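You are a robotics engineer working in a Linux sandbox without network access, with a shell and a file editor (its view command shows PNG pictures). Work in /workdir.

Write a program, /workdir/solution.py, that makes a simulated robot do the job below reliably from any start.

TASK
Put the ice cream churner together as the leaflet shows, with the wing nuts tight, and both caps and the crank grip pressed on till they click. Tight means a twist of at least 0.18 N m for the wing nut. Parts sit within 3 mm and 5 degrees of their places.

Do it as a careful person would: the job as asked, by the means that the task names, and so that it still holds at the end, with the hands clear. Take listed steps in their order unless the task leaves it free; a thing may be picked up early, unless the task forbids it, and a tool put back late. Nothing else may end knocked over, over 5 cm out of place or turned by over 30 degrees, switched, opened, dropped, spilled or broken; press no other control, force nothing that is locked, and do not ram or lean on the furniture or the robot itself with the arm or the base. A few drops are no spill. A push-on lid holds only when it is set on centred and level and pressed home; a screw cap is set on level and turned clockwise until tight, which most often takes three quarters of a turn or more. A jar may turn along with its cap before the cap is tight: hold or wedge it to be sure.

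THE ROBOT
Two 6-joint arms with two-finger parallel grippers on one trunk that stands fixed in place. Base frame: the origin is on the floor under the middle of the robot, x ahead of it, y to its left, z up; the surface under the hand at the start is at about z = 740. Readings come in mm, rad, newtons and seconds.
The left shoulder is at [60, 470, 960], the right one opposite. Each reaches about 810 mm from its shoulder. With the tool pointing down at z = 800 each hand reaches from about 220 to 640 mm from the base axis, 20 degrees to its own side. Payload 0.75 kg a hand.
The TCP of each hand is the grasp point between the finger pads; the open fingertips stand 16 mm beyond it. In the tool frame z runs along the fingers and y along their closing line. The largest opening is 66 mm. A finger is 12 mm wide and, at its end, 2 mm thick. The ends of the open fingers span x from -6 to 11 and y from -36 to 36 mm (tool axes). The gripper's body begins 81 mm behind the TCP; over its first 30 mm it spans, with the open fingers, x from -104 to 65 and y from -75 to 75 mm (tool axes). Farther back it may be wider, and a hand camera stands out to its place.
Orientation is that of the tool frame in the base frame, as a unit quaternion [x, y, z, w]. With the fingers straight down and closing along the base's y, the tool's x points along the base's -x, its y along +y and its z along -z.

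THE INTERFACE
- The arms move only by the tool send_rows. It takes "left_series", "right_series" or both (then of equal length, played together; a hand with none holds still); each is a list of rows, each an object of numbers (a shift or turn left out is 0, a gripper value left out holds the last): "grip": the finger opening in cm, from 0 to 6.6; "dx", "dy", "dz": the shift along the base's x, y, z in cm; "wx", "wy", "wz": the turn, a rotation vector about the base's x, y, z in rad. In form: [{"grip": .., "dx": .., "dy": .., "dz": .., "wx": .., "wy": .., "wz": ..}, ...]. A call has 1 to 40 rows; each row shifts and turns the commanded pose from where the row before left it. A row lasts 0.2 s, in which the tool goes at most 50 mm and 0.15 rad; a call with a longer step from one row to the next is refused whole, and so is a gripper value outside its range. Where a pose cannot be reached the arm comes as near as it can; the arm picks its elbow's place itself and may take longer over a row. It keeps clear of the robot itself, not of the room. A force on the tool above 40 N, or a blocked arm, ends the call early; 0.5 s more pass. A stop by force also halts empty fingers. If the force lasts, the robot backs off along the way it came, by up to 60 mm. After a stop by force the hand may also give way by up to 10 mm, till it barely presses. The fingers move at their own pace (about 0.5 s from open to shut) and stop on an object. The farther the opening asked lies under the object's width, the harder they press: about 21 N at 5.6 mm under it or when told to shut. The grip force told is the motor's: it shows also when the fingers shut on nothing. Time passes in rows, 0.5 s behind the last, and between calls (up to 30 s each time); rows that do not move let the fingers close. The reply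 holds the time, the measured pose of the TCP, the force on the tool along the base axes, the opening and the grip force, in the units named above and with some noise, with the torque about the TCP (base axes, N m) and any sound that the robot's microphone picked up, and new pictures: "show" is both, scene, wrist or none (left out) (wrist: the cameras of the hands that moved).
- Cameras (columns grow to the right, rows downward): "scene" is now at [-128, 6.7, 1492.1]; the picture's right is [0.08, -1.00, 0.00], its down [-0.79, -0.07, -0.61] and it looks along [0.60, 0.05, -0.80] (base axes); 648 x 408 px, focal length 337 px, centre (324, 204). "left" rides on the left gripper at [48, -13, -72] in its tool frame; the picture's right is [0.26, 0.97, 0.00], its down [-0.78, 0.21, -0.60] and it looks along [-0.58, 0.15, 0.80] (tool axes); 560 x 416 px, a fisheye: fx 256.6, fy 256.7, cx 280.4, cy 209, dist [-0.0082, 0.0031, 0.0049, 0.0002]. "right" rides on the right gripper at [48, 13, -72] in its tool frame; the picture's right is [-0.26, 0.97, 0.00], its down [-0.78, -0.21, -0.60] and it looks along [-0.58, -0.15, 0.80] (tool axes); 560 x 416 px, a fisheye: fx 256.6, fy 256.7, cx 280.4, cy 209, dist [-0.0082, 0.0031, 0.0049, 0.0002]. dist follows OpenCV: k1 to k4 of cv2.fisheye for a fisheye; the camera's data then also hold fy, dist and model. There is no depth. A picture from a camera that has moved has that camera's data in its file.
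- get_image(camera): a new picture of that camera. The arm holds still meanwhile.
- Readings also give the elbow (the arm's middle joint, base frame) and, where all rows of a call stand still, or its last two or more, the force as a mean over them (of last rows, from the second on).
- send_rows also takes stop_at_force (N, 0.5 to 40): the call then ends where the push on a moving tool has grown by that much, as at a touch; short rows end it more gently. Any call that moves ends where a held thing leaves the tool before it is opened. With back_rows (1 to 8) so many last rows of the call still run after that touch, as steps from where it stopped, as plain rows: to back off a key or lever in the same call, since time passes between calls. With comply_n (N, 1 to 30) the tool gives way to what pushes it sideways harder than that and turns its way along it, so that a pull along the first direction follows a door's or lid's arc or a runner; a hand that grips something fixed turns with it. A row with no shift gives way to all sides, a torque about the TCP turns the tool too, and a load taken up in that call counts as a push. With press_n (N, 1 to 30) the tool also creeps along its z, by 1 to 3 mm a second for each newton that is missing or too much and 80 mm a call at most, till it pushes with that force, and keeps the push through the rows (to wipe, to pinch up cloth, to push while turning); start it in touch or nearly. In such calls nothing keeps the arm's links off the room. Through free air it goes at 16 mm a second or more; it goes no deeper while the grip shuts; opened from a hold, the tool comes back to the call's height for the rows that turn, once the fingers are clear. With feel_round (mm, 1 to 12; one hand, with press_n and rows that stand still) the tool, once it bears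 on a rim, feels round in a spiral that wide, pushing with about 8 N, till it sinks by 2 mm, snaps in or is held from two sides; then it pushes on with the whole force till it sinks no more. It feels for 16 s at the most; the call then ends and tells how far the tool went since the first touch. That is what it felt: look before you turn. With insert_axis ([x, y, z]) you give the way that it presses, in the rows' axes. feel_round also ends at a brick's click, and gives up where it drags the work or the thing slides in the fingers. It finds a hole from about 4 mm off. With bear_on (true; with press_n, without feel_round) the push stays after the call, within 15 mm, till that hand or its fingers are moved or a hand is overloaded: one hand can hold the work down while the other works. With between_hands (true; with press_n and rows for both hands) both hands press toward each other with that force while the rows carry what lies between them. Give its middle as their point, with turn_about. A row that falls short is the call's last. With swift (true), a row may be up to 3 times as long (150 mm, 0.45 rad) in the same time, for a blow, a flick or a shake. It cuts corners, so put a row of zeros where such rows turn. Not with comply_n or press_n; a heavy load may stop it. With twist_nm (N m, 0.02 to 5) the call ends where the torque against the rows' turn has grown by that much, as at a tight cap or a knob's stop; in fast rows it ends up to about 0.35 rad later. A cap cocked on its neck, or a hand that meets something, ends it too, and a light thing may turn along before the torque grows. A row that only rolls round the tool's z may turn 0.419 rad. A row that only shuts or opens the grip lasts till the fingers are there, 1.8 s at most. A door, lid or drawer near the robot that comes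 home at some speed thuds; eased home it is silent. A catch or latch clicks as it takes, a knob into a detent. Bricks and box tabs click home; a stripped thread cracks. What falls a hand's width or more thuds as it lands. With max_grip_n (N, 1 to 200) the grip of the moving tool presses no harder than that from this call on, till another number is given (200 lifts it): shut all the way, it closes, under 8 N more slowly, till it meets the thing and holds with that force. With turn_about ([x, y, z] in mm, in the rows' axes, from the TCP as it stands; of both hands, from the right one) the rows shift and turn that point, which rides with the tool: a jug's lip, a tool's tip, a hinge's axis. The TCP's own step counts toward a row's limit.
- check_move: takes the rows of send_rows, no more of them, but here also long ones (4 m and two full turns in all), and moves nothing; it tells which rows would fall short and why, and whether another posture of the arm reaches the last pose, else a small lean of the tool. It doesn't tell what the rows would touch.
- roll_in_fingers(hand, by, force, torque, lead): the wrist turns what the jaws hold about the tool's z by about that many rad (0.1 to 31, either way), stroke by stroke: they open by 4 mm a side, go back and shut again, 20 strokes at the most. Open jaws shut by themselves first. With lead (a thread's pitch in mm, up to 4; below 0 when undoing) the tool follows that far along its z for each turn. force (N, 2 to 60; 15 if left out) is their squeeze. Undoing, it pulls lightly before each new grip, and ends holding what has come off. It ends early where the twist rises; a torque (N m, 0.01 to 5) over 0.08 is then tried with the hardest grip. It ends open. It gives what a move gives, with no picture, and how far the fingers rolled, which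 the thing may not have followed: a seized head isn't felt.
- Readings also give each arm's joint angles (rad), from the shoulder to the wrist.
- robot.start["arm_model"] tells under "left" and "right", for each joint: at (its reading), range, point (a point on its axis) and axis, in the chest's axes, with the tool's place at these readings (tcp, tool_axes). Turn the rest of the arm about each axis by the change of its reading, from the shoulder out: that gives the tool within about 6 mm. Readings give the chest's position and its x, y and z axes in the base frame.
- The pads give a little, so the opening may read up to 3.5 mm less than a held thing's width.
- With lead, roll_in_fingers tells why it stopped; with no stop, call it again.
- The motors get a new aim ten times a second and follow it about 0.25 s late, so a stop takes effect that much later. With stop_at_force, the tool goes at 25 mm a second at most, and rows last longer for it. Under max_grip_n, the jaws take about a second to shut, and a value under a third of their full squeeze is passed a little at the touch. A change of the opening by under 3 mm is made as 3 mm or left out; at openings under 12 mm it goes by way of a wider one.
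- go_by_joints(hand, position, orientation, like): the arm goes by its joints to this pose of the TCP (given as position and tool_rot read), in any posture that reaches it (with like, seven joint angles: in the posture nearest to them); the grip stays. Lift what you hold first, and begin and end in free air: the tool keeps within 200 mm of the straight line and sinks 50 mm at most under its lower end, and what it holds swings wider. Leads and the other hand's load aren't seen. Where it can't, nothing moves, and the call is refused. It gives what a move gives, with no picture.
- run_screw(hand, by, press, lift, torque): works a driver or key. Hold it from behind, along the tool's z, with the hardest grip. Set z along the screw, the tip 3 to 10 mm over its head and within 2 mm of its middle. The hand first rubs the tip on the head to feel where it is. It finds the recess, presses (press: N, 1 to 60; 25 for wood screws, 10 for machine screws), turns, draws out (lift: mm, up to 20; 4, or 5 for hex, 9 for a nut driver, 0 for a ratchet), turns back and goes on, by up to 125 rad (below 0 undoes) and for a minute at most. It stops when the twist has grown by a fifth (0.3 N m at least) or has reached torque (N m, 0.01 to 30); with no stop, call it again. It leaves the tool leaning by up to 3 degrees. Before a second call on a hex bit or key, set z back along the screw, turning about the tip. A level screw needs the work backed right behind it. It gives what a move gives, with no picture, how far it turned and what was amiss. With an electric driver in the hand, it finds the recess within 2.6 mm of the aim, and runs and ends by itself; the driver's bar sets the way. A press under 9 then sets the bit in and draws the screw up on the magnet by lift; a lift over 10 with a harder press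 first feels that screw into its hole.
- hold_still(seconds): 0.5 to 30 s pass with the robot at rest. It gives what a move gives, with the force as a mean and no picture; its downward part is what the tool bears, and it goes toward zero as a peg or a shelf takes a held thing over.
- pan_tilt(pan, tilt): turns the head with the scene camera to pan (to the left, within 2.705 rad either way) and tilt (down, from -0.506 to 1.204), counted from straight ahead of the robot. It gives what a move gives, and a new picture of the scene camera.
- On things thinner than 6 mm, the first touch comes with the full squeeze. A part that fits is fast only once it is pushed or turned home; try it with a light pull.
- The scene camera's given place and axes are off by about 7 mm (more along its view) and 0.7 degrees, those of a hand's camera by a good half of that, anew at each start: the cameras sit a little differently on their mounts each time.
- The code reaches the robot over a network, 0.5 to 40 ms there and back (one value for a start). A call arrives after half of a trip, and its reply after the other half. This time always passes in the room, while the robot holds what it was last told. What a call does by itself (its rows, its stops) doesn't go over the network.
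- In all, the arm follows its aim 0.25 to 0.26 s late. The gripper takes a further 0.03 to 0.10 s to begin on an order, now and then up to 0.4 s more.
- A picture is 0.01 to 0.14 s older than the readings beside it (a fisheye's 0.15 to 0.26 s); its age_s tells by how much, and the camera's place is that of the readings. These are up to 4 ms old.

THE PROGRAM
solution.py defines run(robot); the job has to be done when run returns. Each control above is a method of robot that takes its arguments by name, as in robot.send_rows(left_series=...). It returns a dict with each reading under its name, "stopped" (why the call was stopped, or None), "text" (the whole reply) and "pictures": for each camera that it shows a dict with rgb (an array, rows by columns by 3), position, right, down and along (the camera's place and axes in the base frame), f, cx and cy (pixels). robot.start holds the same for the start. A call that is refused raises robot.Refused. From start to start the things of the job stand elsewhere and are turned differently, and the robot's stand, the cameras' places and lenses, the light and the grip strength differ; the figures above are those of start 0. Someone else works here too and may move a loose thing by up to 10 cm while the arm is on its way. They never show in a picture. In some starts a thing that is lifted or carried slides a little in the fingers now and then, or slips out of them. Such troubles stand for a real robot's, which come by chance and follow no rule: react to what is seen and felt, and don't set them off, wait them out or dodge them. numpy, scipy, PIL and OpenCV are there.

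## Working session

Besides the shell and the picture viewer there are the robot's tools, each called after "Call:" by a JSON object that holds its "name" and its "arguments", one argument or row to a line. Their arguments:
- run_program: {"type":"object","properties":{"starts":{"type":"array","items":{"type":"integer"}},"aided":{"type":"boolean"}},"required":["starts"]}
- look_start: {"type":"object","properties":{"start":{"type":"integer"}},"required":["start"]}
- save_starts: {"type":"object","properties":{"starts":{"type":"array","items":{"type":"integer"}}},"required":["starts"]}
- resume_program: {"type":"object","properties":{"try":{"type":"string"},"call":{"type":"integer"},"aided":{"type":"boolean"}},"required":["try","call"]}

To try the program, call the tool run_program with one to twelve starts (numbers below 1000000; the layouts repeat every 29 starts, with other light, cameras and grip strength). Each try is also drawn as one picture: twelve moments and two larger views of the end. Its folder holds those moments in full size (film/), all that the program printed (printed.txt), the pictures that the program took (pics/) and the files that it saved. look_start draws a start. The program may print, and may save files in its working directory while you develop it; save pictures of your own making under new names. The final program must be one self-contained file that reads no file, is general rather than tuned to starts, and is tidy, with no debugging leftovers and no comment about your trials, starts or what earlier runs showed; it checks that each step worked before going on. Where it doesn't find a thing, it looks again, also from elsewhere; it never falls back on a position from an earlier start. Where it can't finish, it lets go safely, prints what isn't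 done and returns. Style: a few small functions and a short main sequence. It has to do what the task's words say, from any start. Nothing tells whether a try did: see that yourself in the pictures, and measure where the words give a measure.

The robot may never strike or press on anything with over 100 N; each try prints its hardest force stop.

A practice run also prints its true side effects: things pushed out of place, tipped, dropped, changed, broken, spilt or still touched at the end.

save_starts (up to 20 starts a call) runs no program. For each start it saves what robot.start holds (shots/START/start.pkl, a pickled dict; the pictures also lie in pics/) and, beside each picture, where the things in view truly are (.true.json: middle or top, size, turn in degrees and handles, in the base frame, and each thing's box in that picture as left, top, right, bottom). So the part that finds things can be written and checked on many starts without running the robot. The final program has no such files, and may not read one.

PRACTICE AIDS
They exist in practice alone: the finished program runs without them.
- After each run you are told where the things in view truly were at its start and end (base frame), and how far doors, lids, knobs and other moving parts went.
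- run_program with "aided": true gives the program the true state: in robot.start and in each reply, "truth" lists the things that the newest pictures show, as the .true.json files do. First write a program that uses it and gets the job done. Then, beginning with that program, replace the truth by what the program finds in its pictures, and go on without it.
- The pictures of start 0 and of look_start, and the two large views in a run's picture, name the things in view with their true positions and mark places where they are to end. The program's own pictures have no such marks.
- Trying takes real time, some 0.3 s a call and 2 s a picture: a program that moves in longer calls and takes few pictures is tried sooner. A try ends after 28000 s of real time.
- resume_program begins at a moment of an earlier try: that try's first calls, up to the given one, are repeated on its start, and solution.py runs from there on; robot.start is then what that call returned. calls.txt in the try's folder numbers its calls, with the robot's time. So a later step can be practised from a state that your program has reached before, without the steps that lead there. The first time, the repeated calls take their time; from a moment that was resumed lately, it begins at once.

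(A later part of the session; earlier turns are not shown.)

Call:
{"name": "run_program", "arguments": {
  "starts": [37,39,41,56,42,43]
}}

```text
start 37: the program ran to its end; ended at 2836 s after 1199 calls; force stops 0; side effects: none; picture: runs/042_start37/film.png
truly, at the start (base frame, mm): churn tub middle [421.0, 41.0, 823.0], turned 179.0 degrees; cold pack middle [608.0, 540.0, 789.0], turned -13.0 degrees; cold pack middle [616.0, 402.0, 789.0], turned -91.0 degrees; cold pack middle [483.0, 354.0, 789.0], turned 8.0 degrees; cold pack middle [340.0, 407.0, 789.0], turned 21.0 degrees; churn can middle [480.0, 547.0, 797.0], turned 169.0 degrees; churn dasher middle [451.0, 205.0, 826.0], turned -69.0 degrees; churn lid middle [588.0, 220.0, 753.0], turned -68.0 degrees; churn bridge middle [616.0, -294.0, 766.0], turned -20.0 degrees; small gear middle [433.0, -306.0, 750.0], turned 50.0 degrees; large gear middle [627.0, 59.0, 754.0], turned 174.0 degrees; wing nut middle [556.0, -34.0, 746.0], turned -59.0 degrees; wing nut middle [431.0, -113.0, 746.0], turned 45.0 degrees; white shaft cap middle [367.0, -98.0, 748.0], turned -79.0 degrees; black axle cap middle [337.0, -269.0, 748.0], turned 174.0 degrees; wooden crank grip middle [354.0, -171.0, 749.0], turned -177.0 degrees
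truly, at the end (base frame, mm): churn tub middle [307.0, -71.0, 823.0], turned 115.0 degrees; cold pack middle [258.0, -54.0, 801.0], turned 160.0 degrees; cold pack middle [288.0, -118.0, 801.0], turned -113.0 degrees; cold pack middle [325.0, -23.0, 801.0], turned 68.0 degrees; cold pack middle [354.0, -90.0, 801.0], turned -22.0 degrees; churn can middle [307.0, -71.0, 809.0], turned 59.0 degrees; churn dasher middle [307.0, -72.0, 842.0], turned -150.0 degrees; churn lid middle [307.0, -71.0, 874.0], turned -112.0 degrees; churn bridge middle [283.0, -83.0, 908.0], turned -65.0 degrees; small gear middle [307.0, -72.0, 907.0], turned -67.0 degrees; large gear middle [256.0, -94.0, 912.0], turned -65.0 degrees; wing nut middle [269.0, 10.0, 907.0], turned 123.0 degrees; wing nut middle [345.0, -153.0, 907.0], turned 169.0 degrees; white shaft cap middle [307.0, -72.0, 927.0], turned -50.0 degrees; black axle cap middle [257.0, -95.0, 926.0], turned 109.0 degrees; wooden crank grip middle [269.0, -121.0, 928.0], turned -131.0 degrees
09 -0.94  0.02  0.01 -0.13]
  hold 1127 0.73 [-0.42  0.23 -1.97  0.33 -0.14 -0.34] 17.5
  over 24 [-0.27 -0.83 21.43  0.14  0.02 -0.35]
  sink 11.0 [ 0.62  0.25 11.43 -0.17  0.04 -0.33] [0.5, 0.6, -0.8]
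  press 14 [ 0.33 -0.25 -0.47 -0.19  0.01 -0.26]  None
  HEARD 1131  snap
  press 20 [ 1.36 -0.29 -1.62 -0.18 -0.18 -0.42]  snap None
  churner 0.55 [-0.62  0.66 -0.11 -0.01  0.01  0.29] 1
  see 1135 grip 0.65 [ 0.32  0.06 -0.26 -0.01  0.03  0.  ]
STATE 1135 real 3063 s cpu 225 s rss 407
carry 1135 black cap right 0.29 [ 337.34 -266.7   748.  ]
  see 1138 black cap 0.81 [ 0.71  0.27  0.58 -0.01 -0.02  0.  ]
  shut 16.9 17.6 [ 0.44  1.1  -0.03] 29.9
  hold 1148 0.7 [-0.47  0.47  0.15 -0.62  0.11 -0.03] 16.9
  hold 1150 0.69 [ 0.03 -0.11 -0.27  0.09 -0.16  0.09] 16.9
  hold 1152 0.83 [ 0.04 -0.03 -0.07 -0.03 -0.08  0.07] 16.9
  hold 1154 0.79 [-0.    0.08  0.12  0.13  0.08 -0.09] 16.9
  churner 0.56 [-0.25 -0.23 -0.31 -0.01 -0.04 -0.1 ] 1
  see 1154 bridge 0.75 [ 0.26 -0.1  -1.83 -0.29  0.83 -0.01]
  hold 1160 0.77 [-0.11  0.04  0.02  0.17  0.33 -0.13] 16.9
  over 12 [-0.33 -1.07 11.13  0.23  0.16 -0.  ]
  sink 1.0 [ 0.74  0.43  1.87 -0.   -0.13  0.08] [1.5, 3.4, 3.1]
  press 14 [ 0.59  0.13  1.87 -0.07 -0.01 -0.07]  None
  HEARD 1164  snap
  press 20 [ 0.23  0.11  0.73 -0.1  -0.13 -0.08]  snap None
  churner 0.59 [ 0.2  -0.02  0.02  0.01 -0.01 -0.08] 1
  see 1168 black cap 0.7 [ 0.07 -0.1   0.19 -0.01 -0.    0.  ]
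STATE 1168 real 3120 s cpu 227 s rss 407
carry 1168 white cap right 0.27 [ 477.97 -373.61  748.07]
  see 1171 white cap 0.81 [ 0.89 -0.09  0.36 -0.01  0.01  0.  ]
  shut 13.9 15 [-0.23  0.97  0.99] 29.7
  hold 1179 0.64 [-0.57  0.03 -0.73  0.38  0.33 -0.03] 13.9
  hold 1181 0.76 [ 0.06 -0.03 -0.53  0.78  0.58  0.14] 13.9
  hold 1183 0.69 [ 0.06 -0.14 -0.16 -0.1   0.14  0.06] 13.9
  hold 1185 0.7 [ 0.01 -0.04 -0.03 -0.08  0.09  0.03] 13.9
  churner 0.58 [ 0.25 -0.23  0.24 -0.04 -0.01 -0.13] 1
  see 1185 bridge 0.69 [-0.01  0.16  0.74  0.99 -1.81  0.07]
  hold 1189 0.77 [-0.03  0.02  0.2  -0.37 -0.32  0.16] 13.9
  over 13 [-0.59 -0.11 13.36 -0.22 -0.15  0.07]
  sink 1.0 [ 0.16 -1.07  2.64 -0.18  0.34 -0.25] [-2.7, -5.3, -1.9]
  press 14 [ 0.45 -1.03  1.7  -0.24  0.13 -0.03]  None
  HEARD 1193  snap
  press 20 [-0.06 -0.56  0.55 -0.18  0.42 -0.14]  snap None
  churner 0.56 [ 0.02  0.23 -0.03 -0.   -0.    0.07] 1
  see 1197 white cap 0.69 [-0.06 -0.67  0.8  -0.02 -0.01 -0.  ]
STATE 1197 real 3187 s cpu 229 s rss 407
The churner is put together. @ 1199

start 39: the program ran to its end; ended at 3212 s after 1340 calls; force stops 0; side effects: none; picture: runs/042_start39/film.png
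truly, at the start (base frame, mm): churn tub middle [437.0, -128.0, 823.0], turned -90.0 degrees; cold pack middle [372.0, 352.0, 789.0], turned 145.0 degrees; cold pack middle [689.0, 146.0, 789.0], turned 104.0 degrees; cold pack middle [667.0, 314.0, 789.0], turned 119.0 degrees; cold pack middle [564.0, 79.0, 789.0], turned 80.0 degrees; churn can middle [472.0, 188.0, 797.0], turned 167.0 degrees; churn dasher middle [430.0, 72.0, 826.0], turned 104.0 degrees; churn lid middle [275.0, 22.0, 753.0], turned 3.0 degrees; churn bridge middle [477.0, -554.0, 759.0], turned -3.0 degrees; small gear middle [300.0, -77.0, 750.0], turned 30.0 degrees; large gear middle [295.0, -456.0, 754.0], turned -97.0 degrees; wing nut middle [319.0, -615.0, 746.0], turned 6.0 degrees; wing nut middle [295.0, -254.0, 746.0], turned 126.0 degrees; white shaft cap middle [451.0, -308.0, 748.0], turned 83.0 degrees; black axle cap middle [559.0, -268.0, 748.0], turned -156.0 degrees; wooden crank grip middle [329.0, -347.0, 749.0], turned 106.0 degrees
truly, at the end (base frame, mm): churn tub middle [330.0, -51.0, 823.0], turned -49.0 degrees; cold pack middle [332.0, 0.0, 801.0], turned 88.0 degrees; cold pack middle [327.0, -102.0, 801.0], turned -93.0 degrees; cold pack middle [382.0, -53.0, 801.0], turned -3.0 degrees; cold pack middle [278.0, -49.0, 801.0], turned 178.0 degrees; churn can middle [330.0, -51.0, 809.0], turned 152.0 degrees; churn dasher middle [330.0, -51.0, 842.0], turned 132.0 degrees; churn lid middle [330.0, -51.0, 876.0], turned 43.0 degrees; churn bridge middle [310.0, -69.0, 908.0], turned -49.0 degrees; small gear middle [330.0, -51.0, 907.0], turned -47.0 degrees; large gear middle [287.0, -88.0, 912.0], turned -49.0 degrees; wing nut middle [389.0, -119.0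, 907.0], turned 165.0 degrees; wing nut middle [270.0, 16.0, 907.0], turned -175.0 degrees; white shaft cap middle [330.0, -51.0, 927.0], turned -156.0 degrees; black axle cap middle [288.0, -88.0, 926.0], turned -71.0 degrees; wooden crank grip middle [306.0, -110.0, 928.0], turned -66.0 degrees
0.01]  None
Trying again: the black cap does not click. @ 1228
  churner 0.45 [ 0.97 -1.   -0.49  0.03 -0.01 -0.25] 3
stock [('rest', 0.71), ('white cap', 0.59), ('black cap', 0.65)]
STATE 1274 real 3307 s cpu 223 s rss 409
carry 1274 black cap right 0.36 [ 559.87 -257.84  748.  ]
  see 1277 black cap 0.66 [ 0.45  1.06  0.09  0.   -0.03  0.  ]
  shut 17.0 17.6 [ 0.55 -0.37  1.18] 23.0
  hold 1285 0.74 [ 0.51 -0.46 -0.14 -0.36 -0.12 -0.2 ] 17.0
  hold 1287 0.49 [-0.31 -0.27  0.23 -0.32  1.1   4.73] 17.0
  hold 1289 0.71 [ 0.28  0.22  0.04  0.91 -0.82  0.15] 17.0
  hold 1291 0.68 [-0.09  0.2  -0.18  0.39  0.41  0.02] 17.0
  churner 0.51 [-1.08  0.74 -0.36  0.03  0.01  0.21] 1
  see 1291 bridge 0.69 [ 0.13 -0.09 -0.17 -0.   -0.01 -0.12]
  hold 1295 0.69 [ 0.13 -0.45  0.52 -0.23  0.03  0.21] 17.0
  over 12 [ 0.59 -0.47 12.13 -0.25  0.14  0.13]
  sink 1.0 [ 0.49  0.12  1.51 -0.05  0.13 -0.25] [2.6, 5.3, 2.3]
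  press 14 [ 0.49 -0.26  1.49 -0.07  0.08  0.03]  None
  press 20 [ 0.55  0.06  1.3  -0.02  0.03 -0.03]  None
  press 26 [ 0.53 -1.   -1.44 -0.25  0.09 -0.01]  None
  HEARD 1301  snap
  press 32 [ 0.11 -0.86 -6.63 -0.57  0.15  0.02]  snap None
  churner 0.5 [ 0.14 -0.5   0.03  0.01 -0.02  0.04] 1
  see 1305 black cap 0.62 [-0.02  0.16 -0.47  0.01 -0.01  0.  ]
STATE 1305 real 3395 s cpu 225 s rss 409
carry 1305 white cap right 0.3 [ 453.05 -303.97  748.  ]
  see 1309 white cap 0.67 [ 0.54 -0.11  0.59 -0.04  0.    0.  ]
  shut 14.0 15 [0.42 0.66 0.03] 23.0
  hold 1317 0.7 [ 0.77  0.76  0.45 -0.23  0.36 -0.01] 14.0
  hold 1320 0.63 [-0.16 -0.12  0.14 -0.17  0.58 -0.02] 14.0
  hold 1322 0.66 [ 0.88  0.82 -2.1  -1.05  0.92  0.13] 14.0
  hold 1324 0.52 [-0.56 -0.63  1.6   0.84 -0.97  0.22] 14.0
  churner 0.47 [ 0.8   0.83 -0.53  0.02  0.01  0.08] 2
  see 1324 bridge 0.6 [ 0.23 -0.2  -0.55 -0.21  0.22 -0.06]
  hold 1327 0.59 [ 0.45  0.6  -1.24 -0.07  1.05 -0.2 ] 14.0
  over 13 [ 0.28  0.28  9.76  0.04  1.21 -0.01]
  hold 1329 0.57 [-0.38 -0.22  0.71  0.52 -0.2  -0.01] 14.0
  over 13 [-0.25 -0.21 13.6   0.77 -0.14  0.02]
  sink 1.0 [ 0.19 -0.04  3.3   0.2   0.13 -0.49] [-2.0, -2.4, 0.9]
  press 14 [-0.44 -0.43  3.51  0.13  0.23 -0.18]  None
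  press 20 [-0.54 -0.95  3.47 -0.08  0.31 -0.17]  None
  HEARD 1334  snap
  press 26 [-0.77 -0.72 -0.51 -0.24  0.53 -0.09]  snap None
  churner 0.43 [-0.21 -0.14  0.16  0.02 -0.01 -0.17] 2
  see 1338 white cap 0.57 [ 0.39  0.62  1.22  0.04 -0.03  0.  ]
STATE 1338 real 3492 s cpu 228 s rss 409
The churner is put together. @ 1340

start 41: the program ran to its end; ended at 3285 s after 1328 calls; force stops 0; side effects: none; picture: runs/042_start41/film.png
truly, at the start (base frame, mm): churn tub middle [428.0, 1.0, 823.0], turned -81.0 degrees; cold pack middle [618.0, 412.0, 789.0], turned -33.0 degrees; cold pack middle [476.0, 270.0, 789.0], turned 111.0 degrees; cold pack middle [417.0, 386.0, 789.0], turned 8.0 degrees; cold pack middle [623.0, 237.0, 789.0], turned 11.0 degrees; churn can middle [272.0, 267.0, 797.0], turned -88.0 degrees; churn dasher middle [313.0, 406.0, 826.0], turned -71.0 degrees; churn lid middle [270.0, 142.0, 753.0], turned 7.0 degrees; churn bridge middle [542.0, -240.0, 768.0], turned -93.0 degrees; small gear middle [568.0, 21.0, 750.0], turned -38.0 degrees; large gear middle [454.0, -447.0, 754.0], turned 150.0 degrees; wing nut middle [397.0, -147.0, 746.0], turned 76.0 degrees; wing nut middle [311.0, -140.0, 746.0], turned -9.0 degrees; white shaft cap middle [197.0, -366.0, 748.0], turned -25.0 degrees; black axle cap middle [244.0, -168.0, 748.0], turned 77.0 degrees; wooden crank grip middle [421.0, -281.0, 749.0], turned -169.0 degrees
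truly, at the end (base frame, mm): churn tub middle [288.0, -31.0, 823.0], turned -37.0 degrees; cold pack middle [294.0, -82.0, 801.0], turned -83.0 degrees; cold pack middle [236.0, -38.0, 801.0], turned -172.0 degrees; cold pack middle [282.0, 21.0, 801.0], turned 97.0 degrees; cold pack middle [340.0, -23.0, 801.0], turned 9.0 degrees; churn can middle [288.0, -32.0, 809.0], turned 21.0 degrees; churn dasher middle [288.0, -32.0, 842.0], turned 155.0 degrees; churn lid middle [287.0, -31.0, 875.0], turned 124.0 degrees; churn bridge middle [303.0, -10.0, 908.0], turned 143.0 degrees; small gear middle [287.0, -32.0, 907.0], turned -29.0 degrees; large gear middle [321.0, 13.0, 912.0], turned 140.0 degrees; wing nut middle [360.0, -85.0, 907.0], turned -4.0 degrees; wing nut middle [216.0, 23.0, 907.0], turned 17.0 degrees; white shaft cap middle [287.0, -32.0, 927.0], turned 149.0 degrees; black axle cap middle [321.0, 13.0, 926.0], turned 48.0 degrees; wooden crank grip middle [299.0, 32.0, 928.0], turned -70.0 degrees
378
carry 1206 white cap right 1.2 [ 200.61 -365.56  748.  ]
  see 1209 white cap 0.51 [-0.95 -0.78  0.17  0.    0.02 -0.  ]
  shut 13.9 15 [ 0.48 -0.15  0.71] 31.6
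  hold 1216 0.69 [ 0.52  0.2   1.44 -0.17  0.47 -0.13] 13.9
  hold 1218 0.68 [-0.49 -0.21 -1.38 -1.1   0.95 -0.11] 13.9
  hold 1220 0.75 [-0.03  0.02  0.61  0.17  0.27 -0.13] 13.9
  hold 1222 0.74 [-2.1   1.19 -2.27  3.84  6.55 -0.08] 13.9
  churner 0.38 [-0.38  0.15 -0.51 -0.02 -0.01 -0.35] 2
  see 1222 bridge 0.58 [ 0.18 -0.04 -0.49  0.7  -0.54 -0.06]
  hold 1227 0.67 [ 0.24 -0.09 -0.02 -0.39 -0.97  0.42] 13.9
  over 13 [ 0.44  0.27 11.11 -0.63 -0.99  0.31]
  sink 1.0 [-0.75 -0.17  2.27 -0.31  0.05  0.18] [-1.5, -1.3, -0.9]
  press 14 [-0.71 -0.68  1.13 -0.31  0.29 -0.26]  None
  press 20 [-1.24 -0.51 -0.28 -0.44  0.2   0.04]  None
  press 26 [-0.96 -0.82 -0.58 -0.43  0.01  0.17]  None
  press 32 [-0.9  -1.22 -1.19 -0.47 -0.1   0.19]  None
  press 36 [-0.91 -1.43 -1.59 -0.53 -0.11  0.29]  None
Trying again: the white cap does not click. @ 1234
  churner 0.35 [-0.04 -0.95  0.39  0.01  0.01  0.16] 3
stock [('rest', 0.51), ('white cap', 0.52)]
STATE 1280 real 3659 s cpu 252 s rss 378
carry 1280 white cap right 1.19 [ 202.12 -366.57  748.  ]
  see 1283 white cap 0.5 [-0.53  0.67  0.07  0.    0.   -0.  ]
  shut 13.9 15 [0.01 0.47 0.44] 31.9
  hold 1290 0.74 [-1.09 -0.77 -0.3  -4.25  3.11 -0.12] 13.9
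  hold 1293 0.7 [-0.05 -0.03 -0.63 -0.05 -0.29  0.01] 13.9
  hold 1295 0.68 [ 0.21  0.61  0.19  2.1  -0.66 -0.2 ] 13.9
  hold 1297 0.52 [ 0.18 -0.35 -0.74 -1.31 -1.04  0.82] 13.9
  churner 0.35 [-0.75  1.56 -0.6  -0.04  0.02 -0.56] 2
  see 1297 bridge 0.6 [ 0.77 -0.59 -0.07 -0.2   0.15  0.18]
  hold 1302 0.51 [ 2.53 -1.47  0.36 -5.38 -8.91  2.39] 13.9
  over 13 [ 2.28 -0.91 12.03 -5.43 -8.8   2.64]
  hold 1307 0.51 [ 0.56 -0.9  10.71  1.8  11.06  0.53] 13.9
  over 13 [ 0.58 -0.04 23.81  1.87 11.01  0.46]
  HEARD 1308  snap
  sink 1.0 [ 3.02 -0.19 11.66  0.6  -0.7  -0.19] [0.2, -0.1, 9.1]
  push [ 1.84 -1.85 11.46  0.04 -0.13 -0.21]
  hold 1314 0.63 [-1.69  1.51 -9.86  2.36 -0.28  1.14] 13.9
  over 13 [-0.66  0.99  3.1   2.1  -0.39  1.01]
  hold 1319 0.66 [ 0.13 -0.17 -0.89 -0.53 -0.96  0.08] 13.9
  over 13 [-2.32 -0.17 11.43 -0.82 -0.78  0.31]
  sink 1.0 [-2.26 -0.17  2.11  0.    0.1  -0.46] [-3.8, -3.2, 4.0]
  churner 0.37 [-3.35 -1.73 -0.03 -0.   -0.01 -2.19] 2
  see 1325 white cap 0.54 [-0.01 -0.53  0.9  -0.02 -0.02  0.  ]
STATE 1325 real 3795 s cpu 256 s rss 378
The churner is put together. @ 1328

start 56: the program ran to its end; ended at 2002 s after 906 calls; force stops 0; side effects: none; picture: runs/042_start56/film.png
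truly, at the start (base frame, mm): churn tub middle [316.0, 111.0, 823.0], turned 16.0 degrees; cold pack middle [404.0, 559.0, 789.0], turned 14.0 degrees; cold pack middle [525.0, 305.0, 789.0], turned -116.0 degrees; cold pack middle [469.0, 407.0, 789.0], turned -117.0 degrees; cold pack middle [518.0, 88.0, 789.0], turned 123.0 degrees; churn can middle [350.0, 451.0, 797.0], turned -92.0 degrees; churn dasher middle [548.0, 196.0, 826.0], turned 159.0 degrees; churn lid middle [222.0, 292.0, 753.0], turned 176.0 degrees; churn bridge middle [539.0, -237.0, 771.0], turned -42.0 degrees; small gear middle [269.0, -56.0, 750.0], turned 88.0 degrees; large gear middle [606.0, -43.0, 754.0], turned -96.0 degrees; wing nut middle [215.0, -137.0, 746.0], turned -138.0 degrees; wing nut middle [381.0, -194.0, 746.0], turned 161.0 degrees; white shaft cap middle [449.0, -56.0, 748.0], turned -51.0 degrees; black axle cap middle [431.0, -304.0, 748.0], turned 76.0 degrees; wooden crank grip middle [339.0, -267.0, 749.0], turned 143.0 degrees
truly, at the end (base frame, mm): churn tub middle [284.0, -15.0, 823.0], turned -28.0 degrees; cold pack middle [234.0, -30.0, 801.0], turned -165.0 degrees; cold pack middle [333.0, 1.0, 801.0], turned 17.0 degrees; cold pack middle [270.0, 35.0, 801.0], turned 106.0 degrees; cold pack middle [300.0, -63.0, 801.0], turned -73.0 degrees; churn can middle [284.0, -14.0, 809.0], turned 19.0 degrees; churn dasher middle [284.0, -15.0, 842.0], turned 152.0 degrees; churn lid middle [284.0, -15.0, 876.0], turned -63.0 degrees; churn bridge middle [272.0, -38.0, 908.0], turned -28.0 degrees; small gear middle [284.0, -15.0, 907.0], turned 155.0 degrees; large gear middle [258.0, -64.0, 912.0], turned -31.0 degrees; wing nut middle [363.0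, -57.0, 907.0], turned -7.0 degrees; wing nut middle [205.0, 28.0, 907.0], turned 14.0 degrees; white shaft cap middle [284.0, -15.0, 927.0], turned -77.0 degrees; black axle cap middle [258.0, -64.0, 926.0], turned -5.0 degrees; wooden crank grip middle [283.0, -79.0, 928.0], turned -179.0 degrees
ner 0.54 [-0.34  0.76  0.05  0.02  0.    0.1 ] 1
  see 830 large gear 0.72 [ 0.03 -0.07  0.17  0.06 -0.01  0.05]
  hold 835 0.69 [ 0.06  0.04 -0.    0.06 -0.06  0.12] 17.5
  over 24 [-0.32  0.39 22.97 -0.1   0.01  0.18]
  sink 11.0 [-0.47  0.63 12.21  0.22  0.07 -0.11] [-0.3, -1.6, -0.9]
  HEARD 838  snap
  press 14 [-0.57 -1.22 -0.51  0.08  0.52 -0.08]  snap None
  churner 0.5 [ 1.77 -1.13  0.15  0.01 -0.   -2.37] 2
  see 842 grip 0.63 [ 0.09  0.07 -0.35 -0.02 -0.05  0.  ]
STATE 842 real 2328 s cpu 149 s rss 408
carry 842 black cap right 0.27 [ 437.09 -303.82  748.  ]
  see 846 black cap 0.66 [ 0.37  0.52  0.7   0.01 -0.04  0.  ]
  shut 16.7 17.6 [ 0.47 -0.48  0.39] 33.0
  hold 854 0.74 [-0.45  0.27 -0.06  0.11 -0.12  0.12] 16.7
  hold 856 0.59 [ 0.39 -0.2  -0.65  0.05 -0.76  0.16] 16.7
  hold 858 0.72 [-0.39  0.2   0.79 -0.34  0.59  0.14] 16.7
  hold 860 0.69 [-0.02  0.03  0.08 -0.    0.22 -0.16] 16.7
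  churner 0.48 [ 0.12 -0.95 -0.03  0.01  0.03  0.27] 2
  see 860 bridge 0.7 [-1.53  0.83  0.47 -0.29  0.11  2.03]
  hold 864 0.77 [ 0.07 -0.03 -0.3   0.27  0.02  0.05] 16.7
  over 12 [ 0.1   0.52 11.78  0.5   0.09 -0.03]
  sink 1.0 [ 0.44  0.58  1.13 -0.19 -0.14 -0.03] [0.2, 1.9, 1.1]
  press 14 [ 0.37  0.67  0.67 -0.08 -0.19 -0.02]  None
  HEARD 868  snap
  press 20 [ 0.02  0.53 -0.25 -0.12 -0.1  -0.02]  snap None
  churner 0.53 [ 0.2   0.06 -0.08 -0.   -0.   -0.17] 1
  see 872 black cap 0.72 [-0.05  0.5  -0.04  0.   -0.01  0.  ]
STATE 872 real 2394 s cpu 152 s rss 408
carry 872 white cap right 0.66 [453.58 -55.94 748.  ]
  see 876 white cap 0.74 [-0.58  0.55  0.45  0.03  0.    0.  ]
  shut 14.1 15 [-0.2   0.96  1.24] 32.8
  hold 886 0.79 [ 0.57  0.33 -0.08 -0.06  0.1   0.19] 14.1
  hold 888 0.75 [-0.03 -0.03 -0.11 -0.65  0.25 -0.1 ] 14.1
  hold 890 0.74 [ 0.03  0.18 -0.17  0.06  0.02 -0.08] 14.1
  hold 892 0.72 [ 0.    0.04  0.03  0.24 -0.04  0.09] 14.1
  churner 0.46 [-0.81  1.15 -0.15 -0.01  0.01  0.27] 2
  see 892 bridge 0.75 [-0.17 -0.1   0.03 -0.61  0.31  0.06]
  hold 896 0.57 [-0.01 -0.17  0.13 -0.04  0.09  0.06] 14.1
  over 13 [-0.06 -0.64 12.7  -0.03  0.36  0.03]
  sink 1.0 [ 1.39  0.85  2.05  0.06  0.08 -0.23] [1.4, 2.0, 2.4]
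  press 14 [ 0.25 -0.38  1.97 -0.2  -0.02 -0.12]  None
  HEARD 900  snap
  press 20 [ 0.46 -0.54  0.96 -0.34 -0.07 -0.04]  snap None
  churner 0.48 [ 0.36  0.13 -0.15 -0.    0.01 -0.02] 1
  see 904 white cap 0.65 [ 0.23  0.09  0.56  0.02 -0.01 -0.  ]
STATE 904 real 2476 s cpu 155 s rss 408
The churner is put together. @ 906

start 42: the program ran to its end; ended at 2103 s after 741 calls; force stops 0; side effects: none; picture: runs/042_start42/film.png
truly, at the start (base frame, mm): churn tub middle [585.0, 30.0, 823.0], turned 179.0 degrees; cold pack middle [550.0, 461.0, 789.0], turned 107.0 degrees; cold pack middle [595.0, 162.0, 789.0], turned -61.0 degrees; cold pack middle [443.0, 316.0, 789.0], turned -37.0 degrees; cold pack middle [703.0, 499.0, 789.0], turned -132.0 degrees; churn can middle [420.0, 506.0, 797.0], turned 48.0 degrees; churn dasher middle [629.0, 358.0, 826.0], turned 135.0 degrees; churn lid middle [416.0, 139.0, 753.0], turned 81.0 degrees; churn bridge middle [660.0, -177.0, 768.0], turned -55.0 degrees; small gear middle [390.0, -297.0, 750.0], turned -6.0 degrees; large gear middle [442.0, -194.0, 754.0], turned -115.0 degrees; wing nut middle [609.0, -322.0, 746.0], turned 17.0 degrees; wing nut middle [481.0, -104.0, 746.0], turned -139.0 degrees; white shaft cap middle [395.0, -23.0, 748.0], turned 172.0 degrees; black axle cap middle [450.0, 39.0, 748.0], turned 172.0 degrees; wooden crank grip middle [417.0, -372.0, 749.0], turned -173.0 degrees
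truly, at the end (base frame, mm): churn tub middle [408.0, -103.0, 823.0], turned 141.0 degrees; cold pack middle [511.0, 485.0, 756.0], turned -131.0 degrees; cold pack middle [356.0, -109.0, 801.0], turned -174.0 degrees; cold pack middle [460.0, -98.0, 801.0], turned 6.0 degrees; cold pack middle [416.0, -154.0, 801.0], turned -84.0 degrees; churn can middle [419.0, 309.0, 797.0], turned 80.0 degrees; churn dasher middle [629.0, 358.0, 826.0], turned 135.0 degrees; churn lid middle [416.0, 139.0, 753.0], turned 81.0 degrees; churn bridge middle [660.0, -177.0, 768.0], turned -55.0 degrees; small gear middle [390.0, -297.0, 750.0], turned -6.0 degrees; large gear middle [529.0, -432.0, 754.0], turned -71.0 degrees; wing nut middle [609.0, -322.0, 746.0], turned 17.0 degrees; wing nut middle [416.0, -449.0, 750.0], turned 158.0 degrees; white shaft cap middle [478.0, -300.0, 748.0], turned -160.0 degrees; black axle cap middle [526.0, 197.0, 748.0], turned -81.0 degrees; wooden crank grip middle [417.0, -372.0, 749.0], turned -173.0 degrees
small gear', 0.61), ('rest', 0.66), ('grip', 0.65), ('white cap', 0.65), ('nut', 0.52), ('nut', 0.51), ('pack', 0.59), ('black cap', 0.4)]
STATE 571 real 1611 s cpu 216 s rss 440
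carry 571 pack left inf [517.45 480.91 755.75]
Trying again: there is no way to take the pack. @ 571
  churner 0.47 [-0.03  0.15  0.18 -0.   -0.02  0.03] 3
stock [('large gear', 0.57), ('lid', 0.6), ('bridge', 0.63), ('can', 0.42), ('dasher', 0.52), ('small gear', 0.66), ('rest', 0.62), ('grip', 0.59), ('white cap', 0.54), ('nut', 0.45), ('nut', 0.6), ('pack', 0.54), ('black cap', 0.43)]
STATE 608 real 1706 s cpu 226 s rss 440
carry 608 pack left inf [517.55 481.07 755.75]
Trying again: there is no way to take the pack. @ 608
  churner 0.45 [-0.28 -0.3   0.62 -0.01 -0.02 -0.  ] 3
stock [('large gear', 0.59), ('lid', 0.62), ('bridge', 0.62), ('can', 0.47), ('dasher', 0.5), ('small gear', 0.62), ('rest', 0.58), ('grip', 0.66), ('white cap', 0.61), ('nut', 0.52), ('nut', 0.54), ('pack', 0.55), ('black cap', 0.37)]
  found black cap 0.55 [515.99 555.74 748.  ] 0.0
STATE 645 real 1806 s cpu 240 s rss 440
carry 645 pack left inf [516.96 481.32 755.75]
carry 645 black cap left 28.61 [515.99 555.74 748.  ]
  see 648 black cap 0.56 [ 0.19 -0.33  0.16 -0.02 -0.03 -0.  ]
  shut 16.9 17.6 [0.52 0.03 0.48] 32.8
  hold 657 0.67 [-1.85 -0.49 -0.24 -0.06  0.17  0.26] 16.9
  hold 660 0.68 [-0.1   0.81 -0.83 -0.06  0.71  0.05] 16.9
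  see 667 black cap 0.66 [-0.55 -0.03  0.16  0.03  0.01  0.  ]
STATE 667 real 1865 s cpu 244 s rss 440
carry 667 pack left inf [516.96 481.32 755.75]
Trying again: there is no way to take the pack. @ 667
  churner 0.47 [-0.07 -0.09  0.51 -0.02 -0.02 -0.15] 3
stock [('large gear', 0.56), ('lid', 0.58), ('bridge', 0.63), ('can', 0.47), ('dasher', 0.51), ('small gear', 0.65), ('rest', 0.63), ('grip', 0.61), ('white cap', 0.64), ('nut', 0.54), ('nut', 0.59), ('pack', 0.57), ('black cap', 0.52)]
STATE 704 real 1964 s cpu 254 s rss 440
carry 704 pack left inf [517.57 481.29 755.75]
Trying again: there is no way to take the pack. @ 704
  churner 0.47 [ 0.34  0.53  0.27 -0.01 -0.03  0.17] 3
stock [('large gear', 0.5), ('lid', 0.58), ('bridge', 0.64), ('can', 0.44), ('dasher', 0.52), ('small gear', 0.64), ('rest', 0.6), ('grip', 0.61), ('white cap', 0.52), ('nut', 0.44), ('nut', 0.58), ('pack', 0.53), ('black cap', 0.6)]
STATE 741 real 2065 s cpu 264 s rss 440
carry 741 pack left inf [517.84 481.28 755.75]
Trying again: there is no way to take the pack. @ 741
GAVE UP (dev limit)

start 43: the program ran to its end; ended at 2311 s after 982 calls; force stops 0; side effects: none; picture: runs/042_start43/film.png
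truly, at the start (base frame, mm): churn tub middle [436.0, 7.0, 823.0], turned -86.0 degrees; cold pack middle [545.0, 431.0, 789.0], turned -140.0 degrees; cold pack middle [689.0, 270.0, 789.0], turned 110.0 degrees; cold pack middle [569.0, 153.0, 789.0], turned 2.0 degrees; cold pack middle [311.0, 254.0, 789.0], turned -56.0 degrees; churn can middle [474.0, 315.0, 797.0], turned -157.0 degrees; churn dasher middle [449.0, 181.0, 826.0], turned 119.0 degrees; churn lid middle [274.0, 57.0, 753.0], turned -8.0 degrees; churn bridge middle [576.0, -394.0, 767.0], turned -50.0 degrees; small gear middle [261.0, -97.0, 750.0], turned 12.0 degrees; large gear middle [313.0, -368.0, 754.0], turned 5.0 degrees; wing nut middle [429.0, -166.0, 746.0], turned 94.0 degrees; wing nut middle [426.0, -377.0, 746.0], turned 38.0 degrees; white shaft cap middle [359.0, -512.0, 748.0], turned -24.0 degrees; black axle cap middle [238.0, -255.0, 748.0], turned -2.0 degrees; wooden crank grip middle [584.0, -125.0, 749.0], turned -73.0 degrees
truly, at the end (base frame, mm): churn tub middle [316.0, -49.0, 823.0], turned -46.0 degrees; cold pack middle [318.0, 2.0, 801.0], turned 88.0 degrees; cold pack middle [316.0, -101.0, 801.0], turned -90.0 degrees; cold pack middle [264.0, -49.0, 801.0], turned 179.0 degrees; cold pack middle [369.0, -48.0, 801.0], turned 0.0 degrees; churn can middle [316.0, -49.0, 809.0], turned -116.0 degrees; churn dasher middle [316.0, -49.0, 842.0], turned 134.0 degrees; churn lid middle [316.0, -49.0, 875.0], turned 47.0 degrees; churn bridge middle [335.0, -31.0, 908.0], turned 134.0 degrees; small gear middle [316.0, -49.0, 907.0], turned 50.0 degrees; large gear middle [356.0, -11.0, 912.0], turned 131.0 degrees; wing nut middle [254.0, 15.0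, 907.0], turned -155.0 degrees; wing nut middle [379.0, -114.0, 907.0], turned 165.0 degrees; white shaft cap middle [316.0, -49.0, 927.0], turned -88.0 degrees; black axle cap middle [356.0, -10.0, 926.0], turned -82.0 degrees; wooden crank grip middle [337.0, 11.0, 928.0], turned -50.0 degrees
 1
  see 910 large gear 0.68 [ 0.    0.    0.92 -0.02  0.05 -0.02]
  hold 913 0.74 [-0.16  0.06  0.02  0.22  0.32  0.14] 17.8
  over 24 [-0.11  0.03 23.51  0.14  0.46 -0.32]
  sink 11.0 [ 0.94  0.17 13.05  0.17  0.11 -0.13] [-4.1, -3.4, -1.6]
  HEARD 916  snap
  press 14 [-0.24  1.29 -1.02 -0.06 -0.23  0.07]  snap None
  churner 0.53 [-1.19  0.94  0.04  0.    0.01 -2.22] 1
  see 920 grip 0.75 [ 0.41 -0.27  0.18 -0.01  0.02 -0.  ]
STATE 920 real 2606 s cpu 169 s rss 400
carry 920 black cap right 0.48 [ 239.57 -255.02  748.  ]
  see 924 black cap 0.74 [ 0.51  0.85  0.44 -0.02 -0.04  0.  ]
  shut 16.7 17.6 [-0.01 -0.19 -0.05] 33.3
  hold 933 0.76 [ 1.29 -1.2  -0.26 -4.03 -4.25 -0.49] 16.7
  hold 935 0.72 [-0.2   0.11  0.44  0.59  0.69 -0.03] 16.7
  hold 937 0.79 [-0.21  0.06 -0.08  0.23  0.99  0.03] 16.7
  hold 939 0.81 [ 0.05 -0.07 -0.08 -0.32 -0.24  0.19] 16.7
  churner 0.42 [ 2.35 -1.45 -0.09 -0.02  0.    1.6 ] 2
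  see 939 bridge 0.6 [ 0.5  -0.23  1.1   0.24 -0.23  0.51]
  hold 944 0.82 [ 0.28 -0.04  0.12 -0.15 -1.09 -0.1 ] 16.7
  over 12 [-0.08 -0.02 11.93 -0.43 -1.36  0.24]
  sink 1.0 [-0.62 -0.26  5.12  0.18  0.14 -0.21] [-4.1, -3.0, 2.7]
  push [-1.1  -1.    1.84 -0.45  0.33  0.08]
  press 14 [-1.1  -0.33  0.08 -0.18  0.16  0.12]  None
  HEARD 949  snap
  press 20 [-1.32 -0.48 -1.23 -0.26  0.23  0.07]  snap None
  churner 0.42 [-1.55  0.95 -0.01 -0.01 -0.01 -1.48] 2
  see 953 black cap 0.61 [-0.25  0.39 -0.3   0.01  0.01 -0.  ]
STATE 953 real 2708 s cpu 173 s rss 400
carry 953 white cap right 0.31 [ 361.87 -511.65  748.  ]
  see 956 white cap 0.73 [ 1.1  -0.1   0.09 -0.01  0.01  0.  ]
  shut 13.9 15 [0.68 0.76 0.85] 33.2
  hold 963 0.8 [ 0.07  0.78 -0.93  0.14  0.85  0.43] 13.9
  hold 965 0.72 [-0.05  0.32 -0.97 -0.05  0.19 -0.14] 13.9
  hold 967 0.76 [ 0.06 -0.13 -0.32 -0.16 -0.35  0.19] 13.9
  hold 969 0.71 [-0.04 -0.11 -0.16 -0.09  0.2   0.01] 13.9
  churner 0.41 [-0.09 -0.29 -0.65 -0.01 -0.04 -0.12] 2
  see 969 bridge 0.61 [ 1.02 -0.98 -0.72  0.04 -0.02  1.59]
  hold 972 0.68 [ 0.13 -0.06 -0.05 -0.19 -0.49 -0.03] 13.9
  over 13 [-0.44 -0.44 10.84 -0.46 -0.3  -0.01]
  sink 1.0 [ 0.04  0.04  1.43 -0.22  0.12 -0.13] [0.0, 0.7, 1.9]
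  press 14 [ 0.22 -0.33  1.34 -0.22 -0.02 -0.13]  None
  HEARD 976  snap
  press 20 [-0.62 -0.97  0.51 -0.48  0.14 -0.08]  snap None
  churner 0.48 [-0.57  0.09 -0.16  0.02 -0.   -0.11] 1
  see 980 white cap 0.6 [ 0.04 -0.42  0.25 -0.01 -0.    0.  ]
STATE 980 real 2788 s cpu 176 s rss 400
The churner is put together. @ 982
```

```bash
cd /workdir; cp -r src tmp/src_042; cp tmp/final.py tmp/final_042.py
for s in 37 39 41 56 42 43; do echo "== $s"; grep -n "Trying\|^carry\|^site\|^drag\|found\|fished\|thud\|proof" runs/042_start$s/printed.txt | cut -c1-120 | sed 's/stopped in row//; s/the commanded pose is now the measured one//' | awk '{printf "%s | ", $0} END {print ""}' | fold -w 4000; done
```

```text
== 37
3:site [360. -70.] 2.53 ['grip', 'white cap', 'nut'] | 4:carry 39 white cap right 28.41 [367.6  -96.19 748.  ] | 11:site [360. -70.] 2.53 ['grip', 'nut'] | 12:carry 60 grip right 30.47 [ 354.21 -169.25  749.5 ] | 19:site [360. -70.] 2.53 ['nut'] | 20:carry 83 nut right 31.71 [ 430.97 -111.51  746.16] | 27:site [360. -70.] 2.53 [] | 28:drag 10 1 0.24 | 34:site [358.3  -66.35] 2.64 [] | 35:carry 117 pack left 0.47 [483.28 355.82 789.5 ] | 63:carry 158 pack left 0.91 [340.41 409.05 789.5 ] | 87:carry 198 pack left 3.42 [615.48 403.62 789.5 ] | 93:Trying again: the churner is not where it was. @ 211 | 97:carry 256 pack left 0.44 [607.78 541.9  789.5 ] | 112:Trying again: the hand is held up. @ 287 | 116:carry 335 pack left 0.49 [614.54 537.59 789.5 ] | 140:carry 377 pack left 3.05 [615.18 404.81 789.5 ] | 151:Trying again: the hand is held up. @ 404 | 155:carry 450 pack left 3.05 [616.31 405.16 789.5 ] | 179:carry 491 can left 0.48 [479.76 548.63 797.5 ] | 205:carry 526 dasher left 0.66 [450.66 205.71 826.  ] | 232:carry 569 lid left 0.6 [588.06 222.7  753.  ] | 257:carry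 604 bridge right 1.17 [ 616.37 -291.79  765.43] | 277:carry 636 nut right 9.8 [ 529.32 -437.51  746.16] | 281:Trying again:  24 (right hand): the held thing left the tool; the commanded pose is now the measured o | 284:  found nut 0.55 [ 490.06 -331.26  746.31] 1.68 | 286:carry 692 nut right 9.8 [ 490.06 -331.26  746.16] | 293:carry 712 nut right 0.28 [ 496.45 -276.75  750.66] | 358:  proof 1.58 -0.03  3 (right hand): the torque grew by the amount asked; the commanded pose is now the | 361:carry 847 nut right 10.75 [556.25 -31.75 746.16] | 368:carry 871 nut right 0.33 [ 497.01 -276.19  750.51] | 439:  proof 0.38 -0.13  4 (left hand): the torque grew by the amount asked; the commanded pose is now the  | 442:carry 1023 small gear right 0.27 [ 433.74 -304.24  750.  ] | 461:carry 1051 large gear left 6.19 [627.25  60.35 754.  ] | 468:carry 1074 large gear left 0.54 [413.52 334.5  753.67] | 487:carry 1105 grip right 0.26 [ 450.4  -464.56  762.03] | 505:carry 1135 black cap right 0.29 [ 337.34 -266.7   748.  ] | 523:carry 1168 white cap right 0.27 [ 477.97 -373.61  748.07] | 
== 39
3:site [310. -30.] 2.62 ['lid', 'small gear'] | 4:carry 39 lid left 28.41 [275.74  25.02 753.  ] | 11:site [310. -30.] 2.62 ['small gear'] | 12:carry 61 small gear left 28.65 [300.98 -74.39 750.  ] | 19:site [310. -30.] 2.62 [] | 20:drag 10 1 0.11 | 26:site [334.26 -44.67] 2.53 [] | 27:carry 100 pack left 0.29 [371.49 356.46 789.5 ] | 54:carry 142 pack left 3.01 [666.66 319.29 789.5 ] | 79:carry 187 pack left 5.87 [565.14  83.25 789.5 ] | 86:carry 209 pack left 0.59 [362.53 371.78 789.41] | 100:Trying again: the hand is held up. @ 240 | 104:carry 289 pack left 0.62 [367.39 372.75 789.5 ] | 118:Trying again: the hand is held up. @ 320 | 122:carry 368 pack left 0.62 [370.72 373.16 789.5 ] | 148:Trying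 again: the hand is held up. @ 417 | 152:carry 465 pack left 0.62 [377.34 371.84 789.5 ] | 175:carry 503 pack left 11.73 [689.7  151.88 789.5 ] | 182:carry 528 pack right 1.38 [322.86 126.72 790.04] | 205:carry 566 can left 0.37 [471.55 192.16 797.5 ] | 227:carry 600 dasher left 0.57 [430.23  76.53 826.  ] | 252:carry 637 lid left 0.5 [492.11 396.36 753.1 ] | 274:carry 670 bridge right 0.26 [ 480.76 -550.75  757.25] | 294:carry 703 nut right 9.68 [ 322.27 -612.13  746.16] | 301:carry 726 nut right 0.33 [ 393.73 -428.71  750.4 ] | 364:  proof 1.65 -0.08  3 (right hand): the torque grew by the amount asked; the commanded pose is now the | 367:carry 859 nut right 17.1 [ 297.11 -251.48  746.16] | 374:carry 880 nut right 9.79 [ 427.58 -221.67  746.16] | 381:carry 899 nut right 0.38 [ 395.54 -427.35  750.24] | 448:  proof -0.7 -0.11  4 (left hand): the torque grew by the amount asked; the commanded pose is now the  | 451:carry 1041 small gear left 0.51 [302.4  213.56 750.73] | 470:carry 1071 large gear right 0.41 [ 297.98 -453.44  754.  ] | 489:carry 1099 grip right 1.58 [ 331.06 -344.18  749.5 ] | 506:carry 1128 black cap right 0.36 [ 560.91 -263.48  748.  ] | 523:Trying again: the black cap does not click. @ 1155 | 527:carry 1200 black cap right 0.36 [ 556.9  -260.03  748.  ] | 544:Trying again: the black cap does not click. @ 1228 | 548:carry 1274 black cap right 0.36 [ 559.87 -257.84  748.  ] | 568:carry 1305 white cap right 0.3 [ 453.05 -303.97  748.  ] | 
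== 41
3:site [280. -20.] 2.62 [] | 4:drag 10 1 0.17 | 10:site [295.38 -28.65] 2.53 [] | 11:carry 53 pack left 0.24 [424.26 381.42 789.5 ] | 35:carry 91 pack left 0.32 [482.26 264.86 789.5 ] | 56:carry 123 pack left 1.24 [628.28 230.37 789.5 ] | 79:carry 163 pack left 2.99 [625.92 405.31 789.5 ] | 92:Trying again: the hand is held up. @ 190 | 96:carry 235 pack left 3.01 [623.03 405.5  789.5 ] | 118:carry 269 can left 0.29 [279.31 265.27 797.5 ] | 138:carry 296 dasher left 0.44 [320.66 403.42 826.  ] | 160:carry 327 lid left 0.31 [273.68 139.25 753.  ] | 164:Trying again:  5 (left hand): the held thing left the tool;  | 167:  found lid 0.62 [268.29 144.55 753.  ] 0.0 | 169:carry 381 lid left 0.31 [268.29 144.55 753.  ] | 191:carry 415 bridge right 0.39 [ 542.7  -246.16  766.48] | 211:carry 446 nut right 9.58 [ 397.77 -152.14  746.16] | 218:carry 469 nut right 0.52 [ 297.33 -461.86  750.05] | 281:  proof 1.56 -0.12  4 (right hand): the torque grew by the amount asked; the commanded pose is now the | 284:carry 602 nut right 10.52 [ 312.81 -143.82  746.16] | 291:carry 625 nut right 0.37 [ 307.37 -264.17  750.41] | 358:  proof -1.07 -0.09  4 (left hand): the torque grew by the amount asked; the commanded pose is now the | 361:carry 764 small gear left 1.28 [570.85  14.33 750.  ] | 382:carry 799 large gear right 0.35 [ 451.55 -453.23  754.  ] | 401:carry 828 grip right 1.71 [ 421.22 -285.54  749.5 ] | 403:Trying again: the grip lies otherwise than thought. @ 831 | 405:carry 831 grip right 2.37 [ 420.08 -285.82  748.92] | 422:carry 864 black cap right 0.78 [ 244.32 -170.78  748.  ] | 440:Trying again: the black cap does not click. @ 896 | 444:carry 943 black cap right 0.78 [ 243.91 -170.75  748.  ] | 464:Trying again: the black cap does not click. @ 975 | 468:carry 1022 black cap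 right 0.78 [ 243.67 -167.68  748.  ] | 491:carry 1058 white cap right 1.21 [ 196.34 -369.15  748.  ] | 508:Trying again: the white cap does not click. @ 1087 | 512:carry 1133 white cap right 1.2 [ 201.15 -367.5   748.  ] | 529:Trying again: the white cap does not click. @ 1160 | 533:carry 1206 white cap right 1.2 [ 200.61 -365.56  748.  ] | 550:Trying again: the white cap does not click. @ 1234 | 554:carry 1280 white cap right 1.19 [ 202.12 -366.57  748.  ] | 
== 56
3:site [280. -20.] -0.48 ['small gear'] | 4:carry 39 small gear right 28.38 [273.44 -56.82 750.  ] | 11:site [280. -20.] -0.48 [] | 12:drag 10 0 0.13 | 18:site [289.72 -13.29] -0.45 [] | 19:carry 75 pack left 0.23 [470.78 408.36 789.5 ] | 44:carry 111 pack left 0.29 [405.16 559.24 789.5 ] | 65:carry 143 pack left 1.19 [527.7  306.64 789.5 ] | 87:carry 178 pack left 6.21 [522.18  88.7  789.5 ] | 94:carry 200 pack right 0.95 [258.8  160.63 789.67] | 117:carry 239 can left 0.27 [352.37 451.5  797.5 ] | 138:carry 274 dasher left 0.48 [551.36 197.08 826.  ] | 160:carry 306 lid left 0.43 [223.85 291.74 753.  ] | 184:carry 342 bridge right 0.4 [ 544.39 -236.11  770.87] | 204:carry 372 nut right 16.23 [ 385.77 -194.09  746.16] | 208:Trying again: the nut sits askew in the fingers. @ 382 | 210:carry 390 nut right 16.17 [ 387.31 -193.62  746.16] | 217:carry 411 nut right 8.85 [ 382.14 -397.13  746.16] | 224:carry 431 nut right 0.31 [ 433.91 -225.13  750.21] | 291:  proof -0.91 -0.13  4 (left hand): the torque grew by the amount asked; the commanded pose is now the | 294:carry 574 nut right 24.82 [ 220.12 -139.28  746.16] | 301:carry 601 nut right 8.96 [ 381.28 -395.23  746.16] | 308:carry 623 nut right 0.31 [ 431.35 -226.76  750.18] | 371:  proof 1.62 -0.11  3 (right hand): the torque grew by the amount asked; the commanded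 pose is now the | 374:carry 752 small gear right 0.29 [ 479.47 -370.87  750.23] | 392:carry 781 large gear right 1.88 [610.06 -42.35 754.  ] | 411:carry 812 grip right 1.94 [ 344.47 -268.05  749.5 ] | 428:carry 842 black cap right 0.27 [ 437.09 -303.82  748.  ] | 446:carry 872 white cap right 0.66 [453.58 -55.94 748.  ] | 
== 42
3:site [ 410. -110.] 2.36 ['large gear', 'white cap', 'black cap', 'nut'] | 4:carry 39 large gear right 28.43 [ 443.11 -199.89  754.  ] | 11:site [ 410. -110.] 2.36 ['white cap', 'black cap', 'nut'] | 12:carry 59 white cap right 28.53 [397.27 -28.5  748.  ] | 19:site [ 410. -110.] 2.36 ['black cap', 'nut'] | 20:carry 78 black cap left 29.25 [452.37  33.63 748.  ] | 27:site [ 410. -110.] 2.36 ['nut'] | 28:carry 104 nut right 32.1 [ 482.41 -110.45  746.16] | 31:Trying again: the nut is not where it was. @ 108 | 34:  found nut 0.58 [476.58 -25.75 746.21] 1.69 | 36:site [ 410. -110.] 2.36 ['nut'] | 37:carry 145 nut right 33.35 [476.58 -25.75 746.16] | 44:site [ 410. -110.] 2.36 [] | 45:drag 10 1 1.44 | 51:site [ 411.22 -108.45] 2.46 [] | 52:carry 183 pack left 3.77 [447.47 310.78 789.5 ] | 76:carry 222 pack left 6.08 [556.98 456.42 789.5 ] | 80:Trying again:  7 (left hand): the held thing left the tool; . | 83:  found pack 0.59 [517.44 481.55 755.75] 1.57 | 84:  found black cap 0.47 [ 633.97 -123.62  748.  ] 0.0 | 86:carry 275 pack left 6.65 [710.47 492.07 789.5 ] | 93:carry 300 pack right 1.05 [480.44  31.51 789.85] | 118:carry 339 pack left 7.71 [599.05 156.13 789.5 ] | 125:carry 361 pack right 1.04 [368.98  32.29 790.42] | 148:carry 402 pack left inf [517.44 481.55 755.75] | 149:carry 402 can left 28.32 [418.13 505.61 797.5 ] | 156:carry 423 pack left inf [517.44 481.55 755.75] | 157:Trying again: there is no way to take the pack. @ 423 | 161:carry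 460 pack left inf [516.64 481.3  755.75] | 162:Trying again: there is no way to take the pack. @ 460 | 166:carry 497 pack left inf [517.83 481.43 755.75] | 167:Trying again: there is no way to take the pack. @ 497 | 171:carry 534 pack left inf [517.39 481.44 755.75] | 172:Trying again: there is no way to take the pack. @ 534 | 176:carry 571 pack left inf [517.45 480.91 755.75] | 177:Trying again: there is no way to take the pack. @ 571 | 181:carry 608 pack left inf [517.55 481.07 755.75] | 182:Trying again: there is no way to take the pack. @ 608 | 185:  found black cap 0.55 [515.99 555.74 748.  ] 0.0 | 187:carry 645 pack left inf [516.96 481.32 755.75] | 188:carry 645 black cap left 28.61 [515.99 555.74 748.  ] | 195:carry 667 pack left inf [516.96 481.32 755.75] | 196:Trying again: there is no way to take the pack. @ 667 | 200:carry 704 pack left inf [517.57 481.29 755.75] | 201:Trying again: there is no way to take the pack. @ 704 | 205:carry 741 pack left inf [517.84 481.28 755.75] | 206:Trying again: there is no way to take the pack. @ 741 | 
== 43
3:site [310. -40.] 2.54 ['lid', 'small gear'] | 4:carry 39 small gear right 28.37 [262.54 -96.65 750.  ] | 11:site [310. -40.] 2.54 ['lid'] | 12:carry 59 lid left 28.43 [274.71  57.8  753.  ] | 19:site [310. -40.] 2.54 [] | 20:drag 10 1 0.21 | 26:site [321.39 -44.75] 2.42 [] | 27:carry 96 pack left 0.27 [544.51 433.26 789.5 ] | 49:carry 129 pack left 0.54 [311.01 255.78 789.5 ] | 71:carry 163 pack left 5.41 [569.39 154.85 789.5 ] | 78:carry 185 pack left 0.65 [325.83 257.63 789.01] | 106:carry 223 pack left 6.82 [689.39 272.49 789.5 ] | 113:carry 245 pack right 0.92 [465.21 -33.31 789.07] | 138:carry 288 can left 0.33 [474.25 317.46 797.5 ] | 159:carry 323 dasher left 0.52 [448.98 182.95 826.  ] | 181:carry 355 lid left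 0.4 [411.3  546.3  751.63] | 203:carry 388 bridge right 0.54 [ 579.31 -392.88  766.26] | 225:Trying again: the bridge does not go home. @ 421 | 227:carry 430 bridge right 0.52 [ 578.42 -392.35  766.99] | 247:carry 462 nut right 9.06 [ 428.41 -375.43  746.16] | 250:Trying again:  5 (right hand): the held thing left the tool; the commanded pose is now the measured on | 254:carry 514 nut right 9.06 [ 433.11 -383.04  746.16] | 261:carry 533 nut right 0.32 [ 394.58 -425.    750.37] | 324:  proof 1.6 -0.09  4 (right hand): the torque grew by the amount asked; the commanded pose is now the  | 327:carry 666 nut right 9.67 [ 430.37 -164.4   746.16] | 334:carry 688 nut right 0.35 [ 392.86 -424.02  750.48] | 401:  proof -0.99 0.11  4 (left hand): the torque grew by the amount asked; the commanded pose is now the  | 404:carry 831 small gear right 0.27 [ 435.24 -266.01  750.27] | 423:carry 862 large gear right 0.4 [ 315.4  -368.14  754.  ] | 443:carry 894 grip right 2.17 [ 585.94 -122.52  749.5 ] | 459:carry 920 black cap right 0.48 [ 239.57 -255.02  748.  ] | 478:carry 953 white cap right 0.31 [ 361.87 -511.65  748.  ] | 
```

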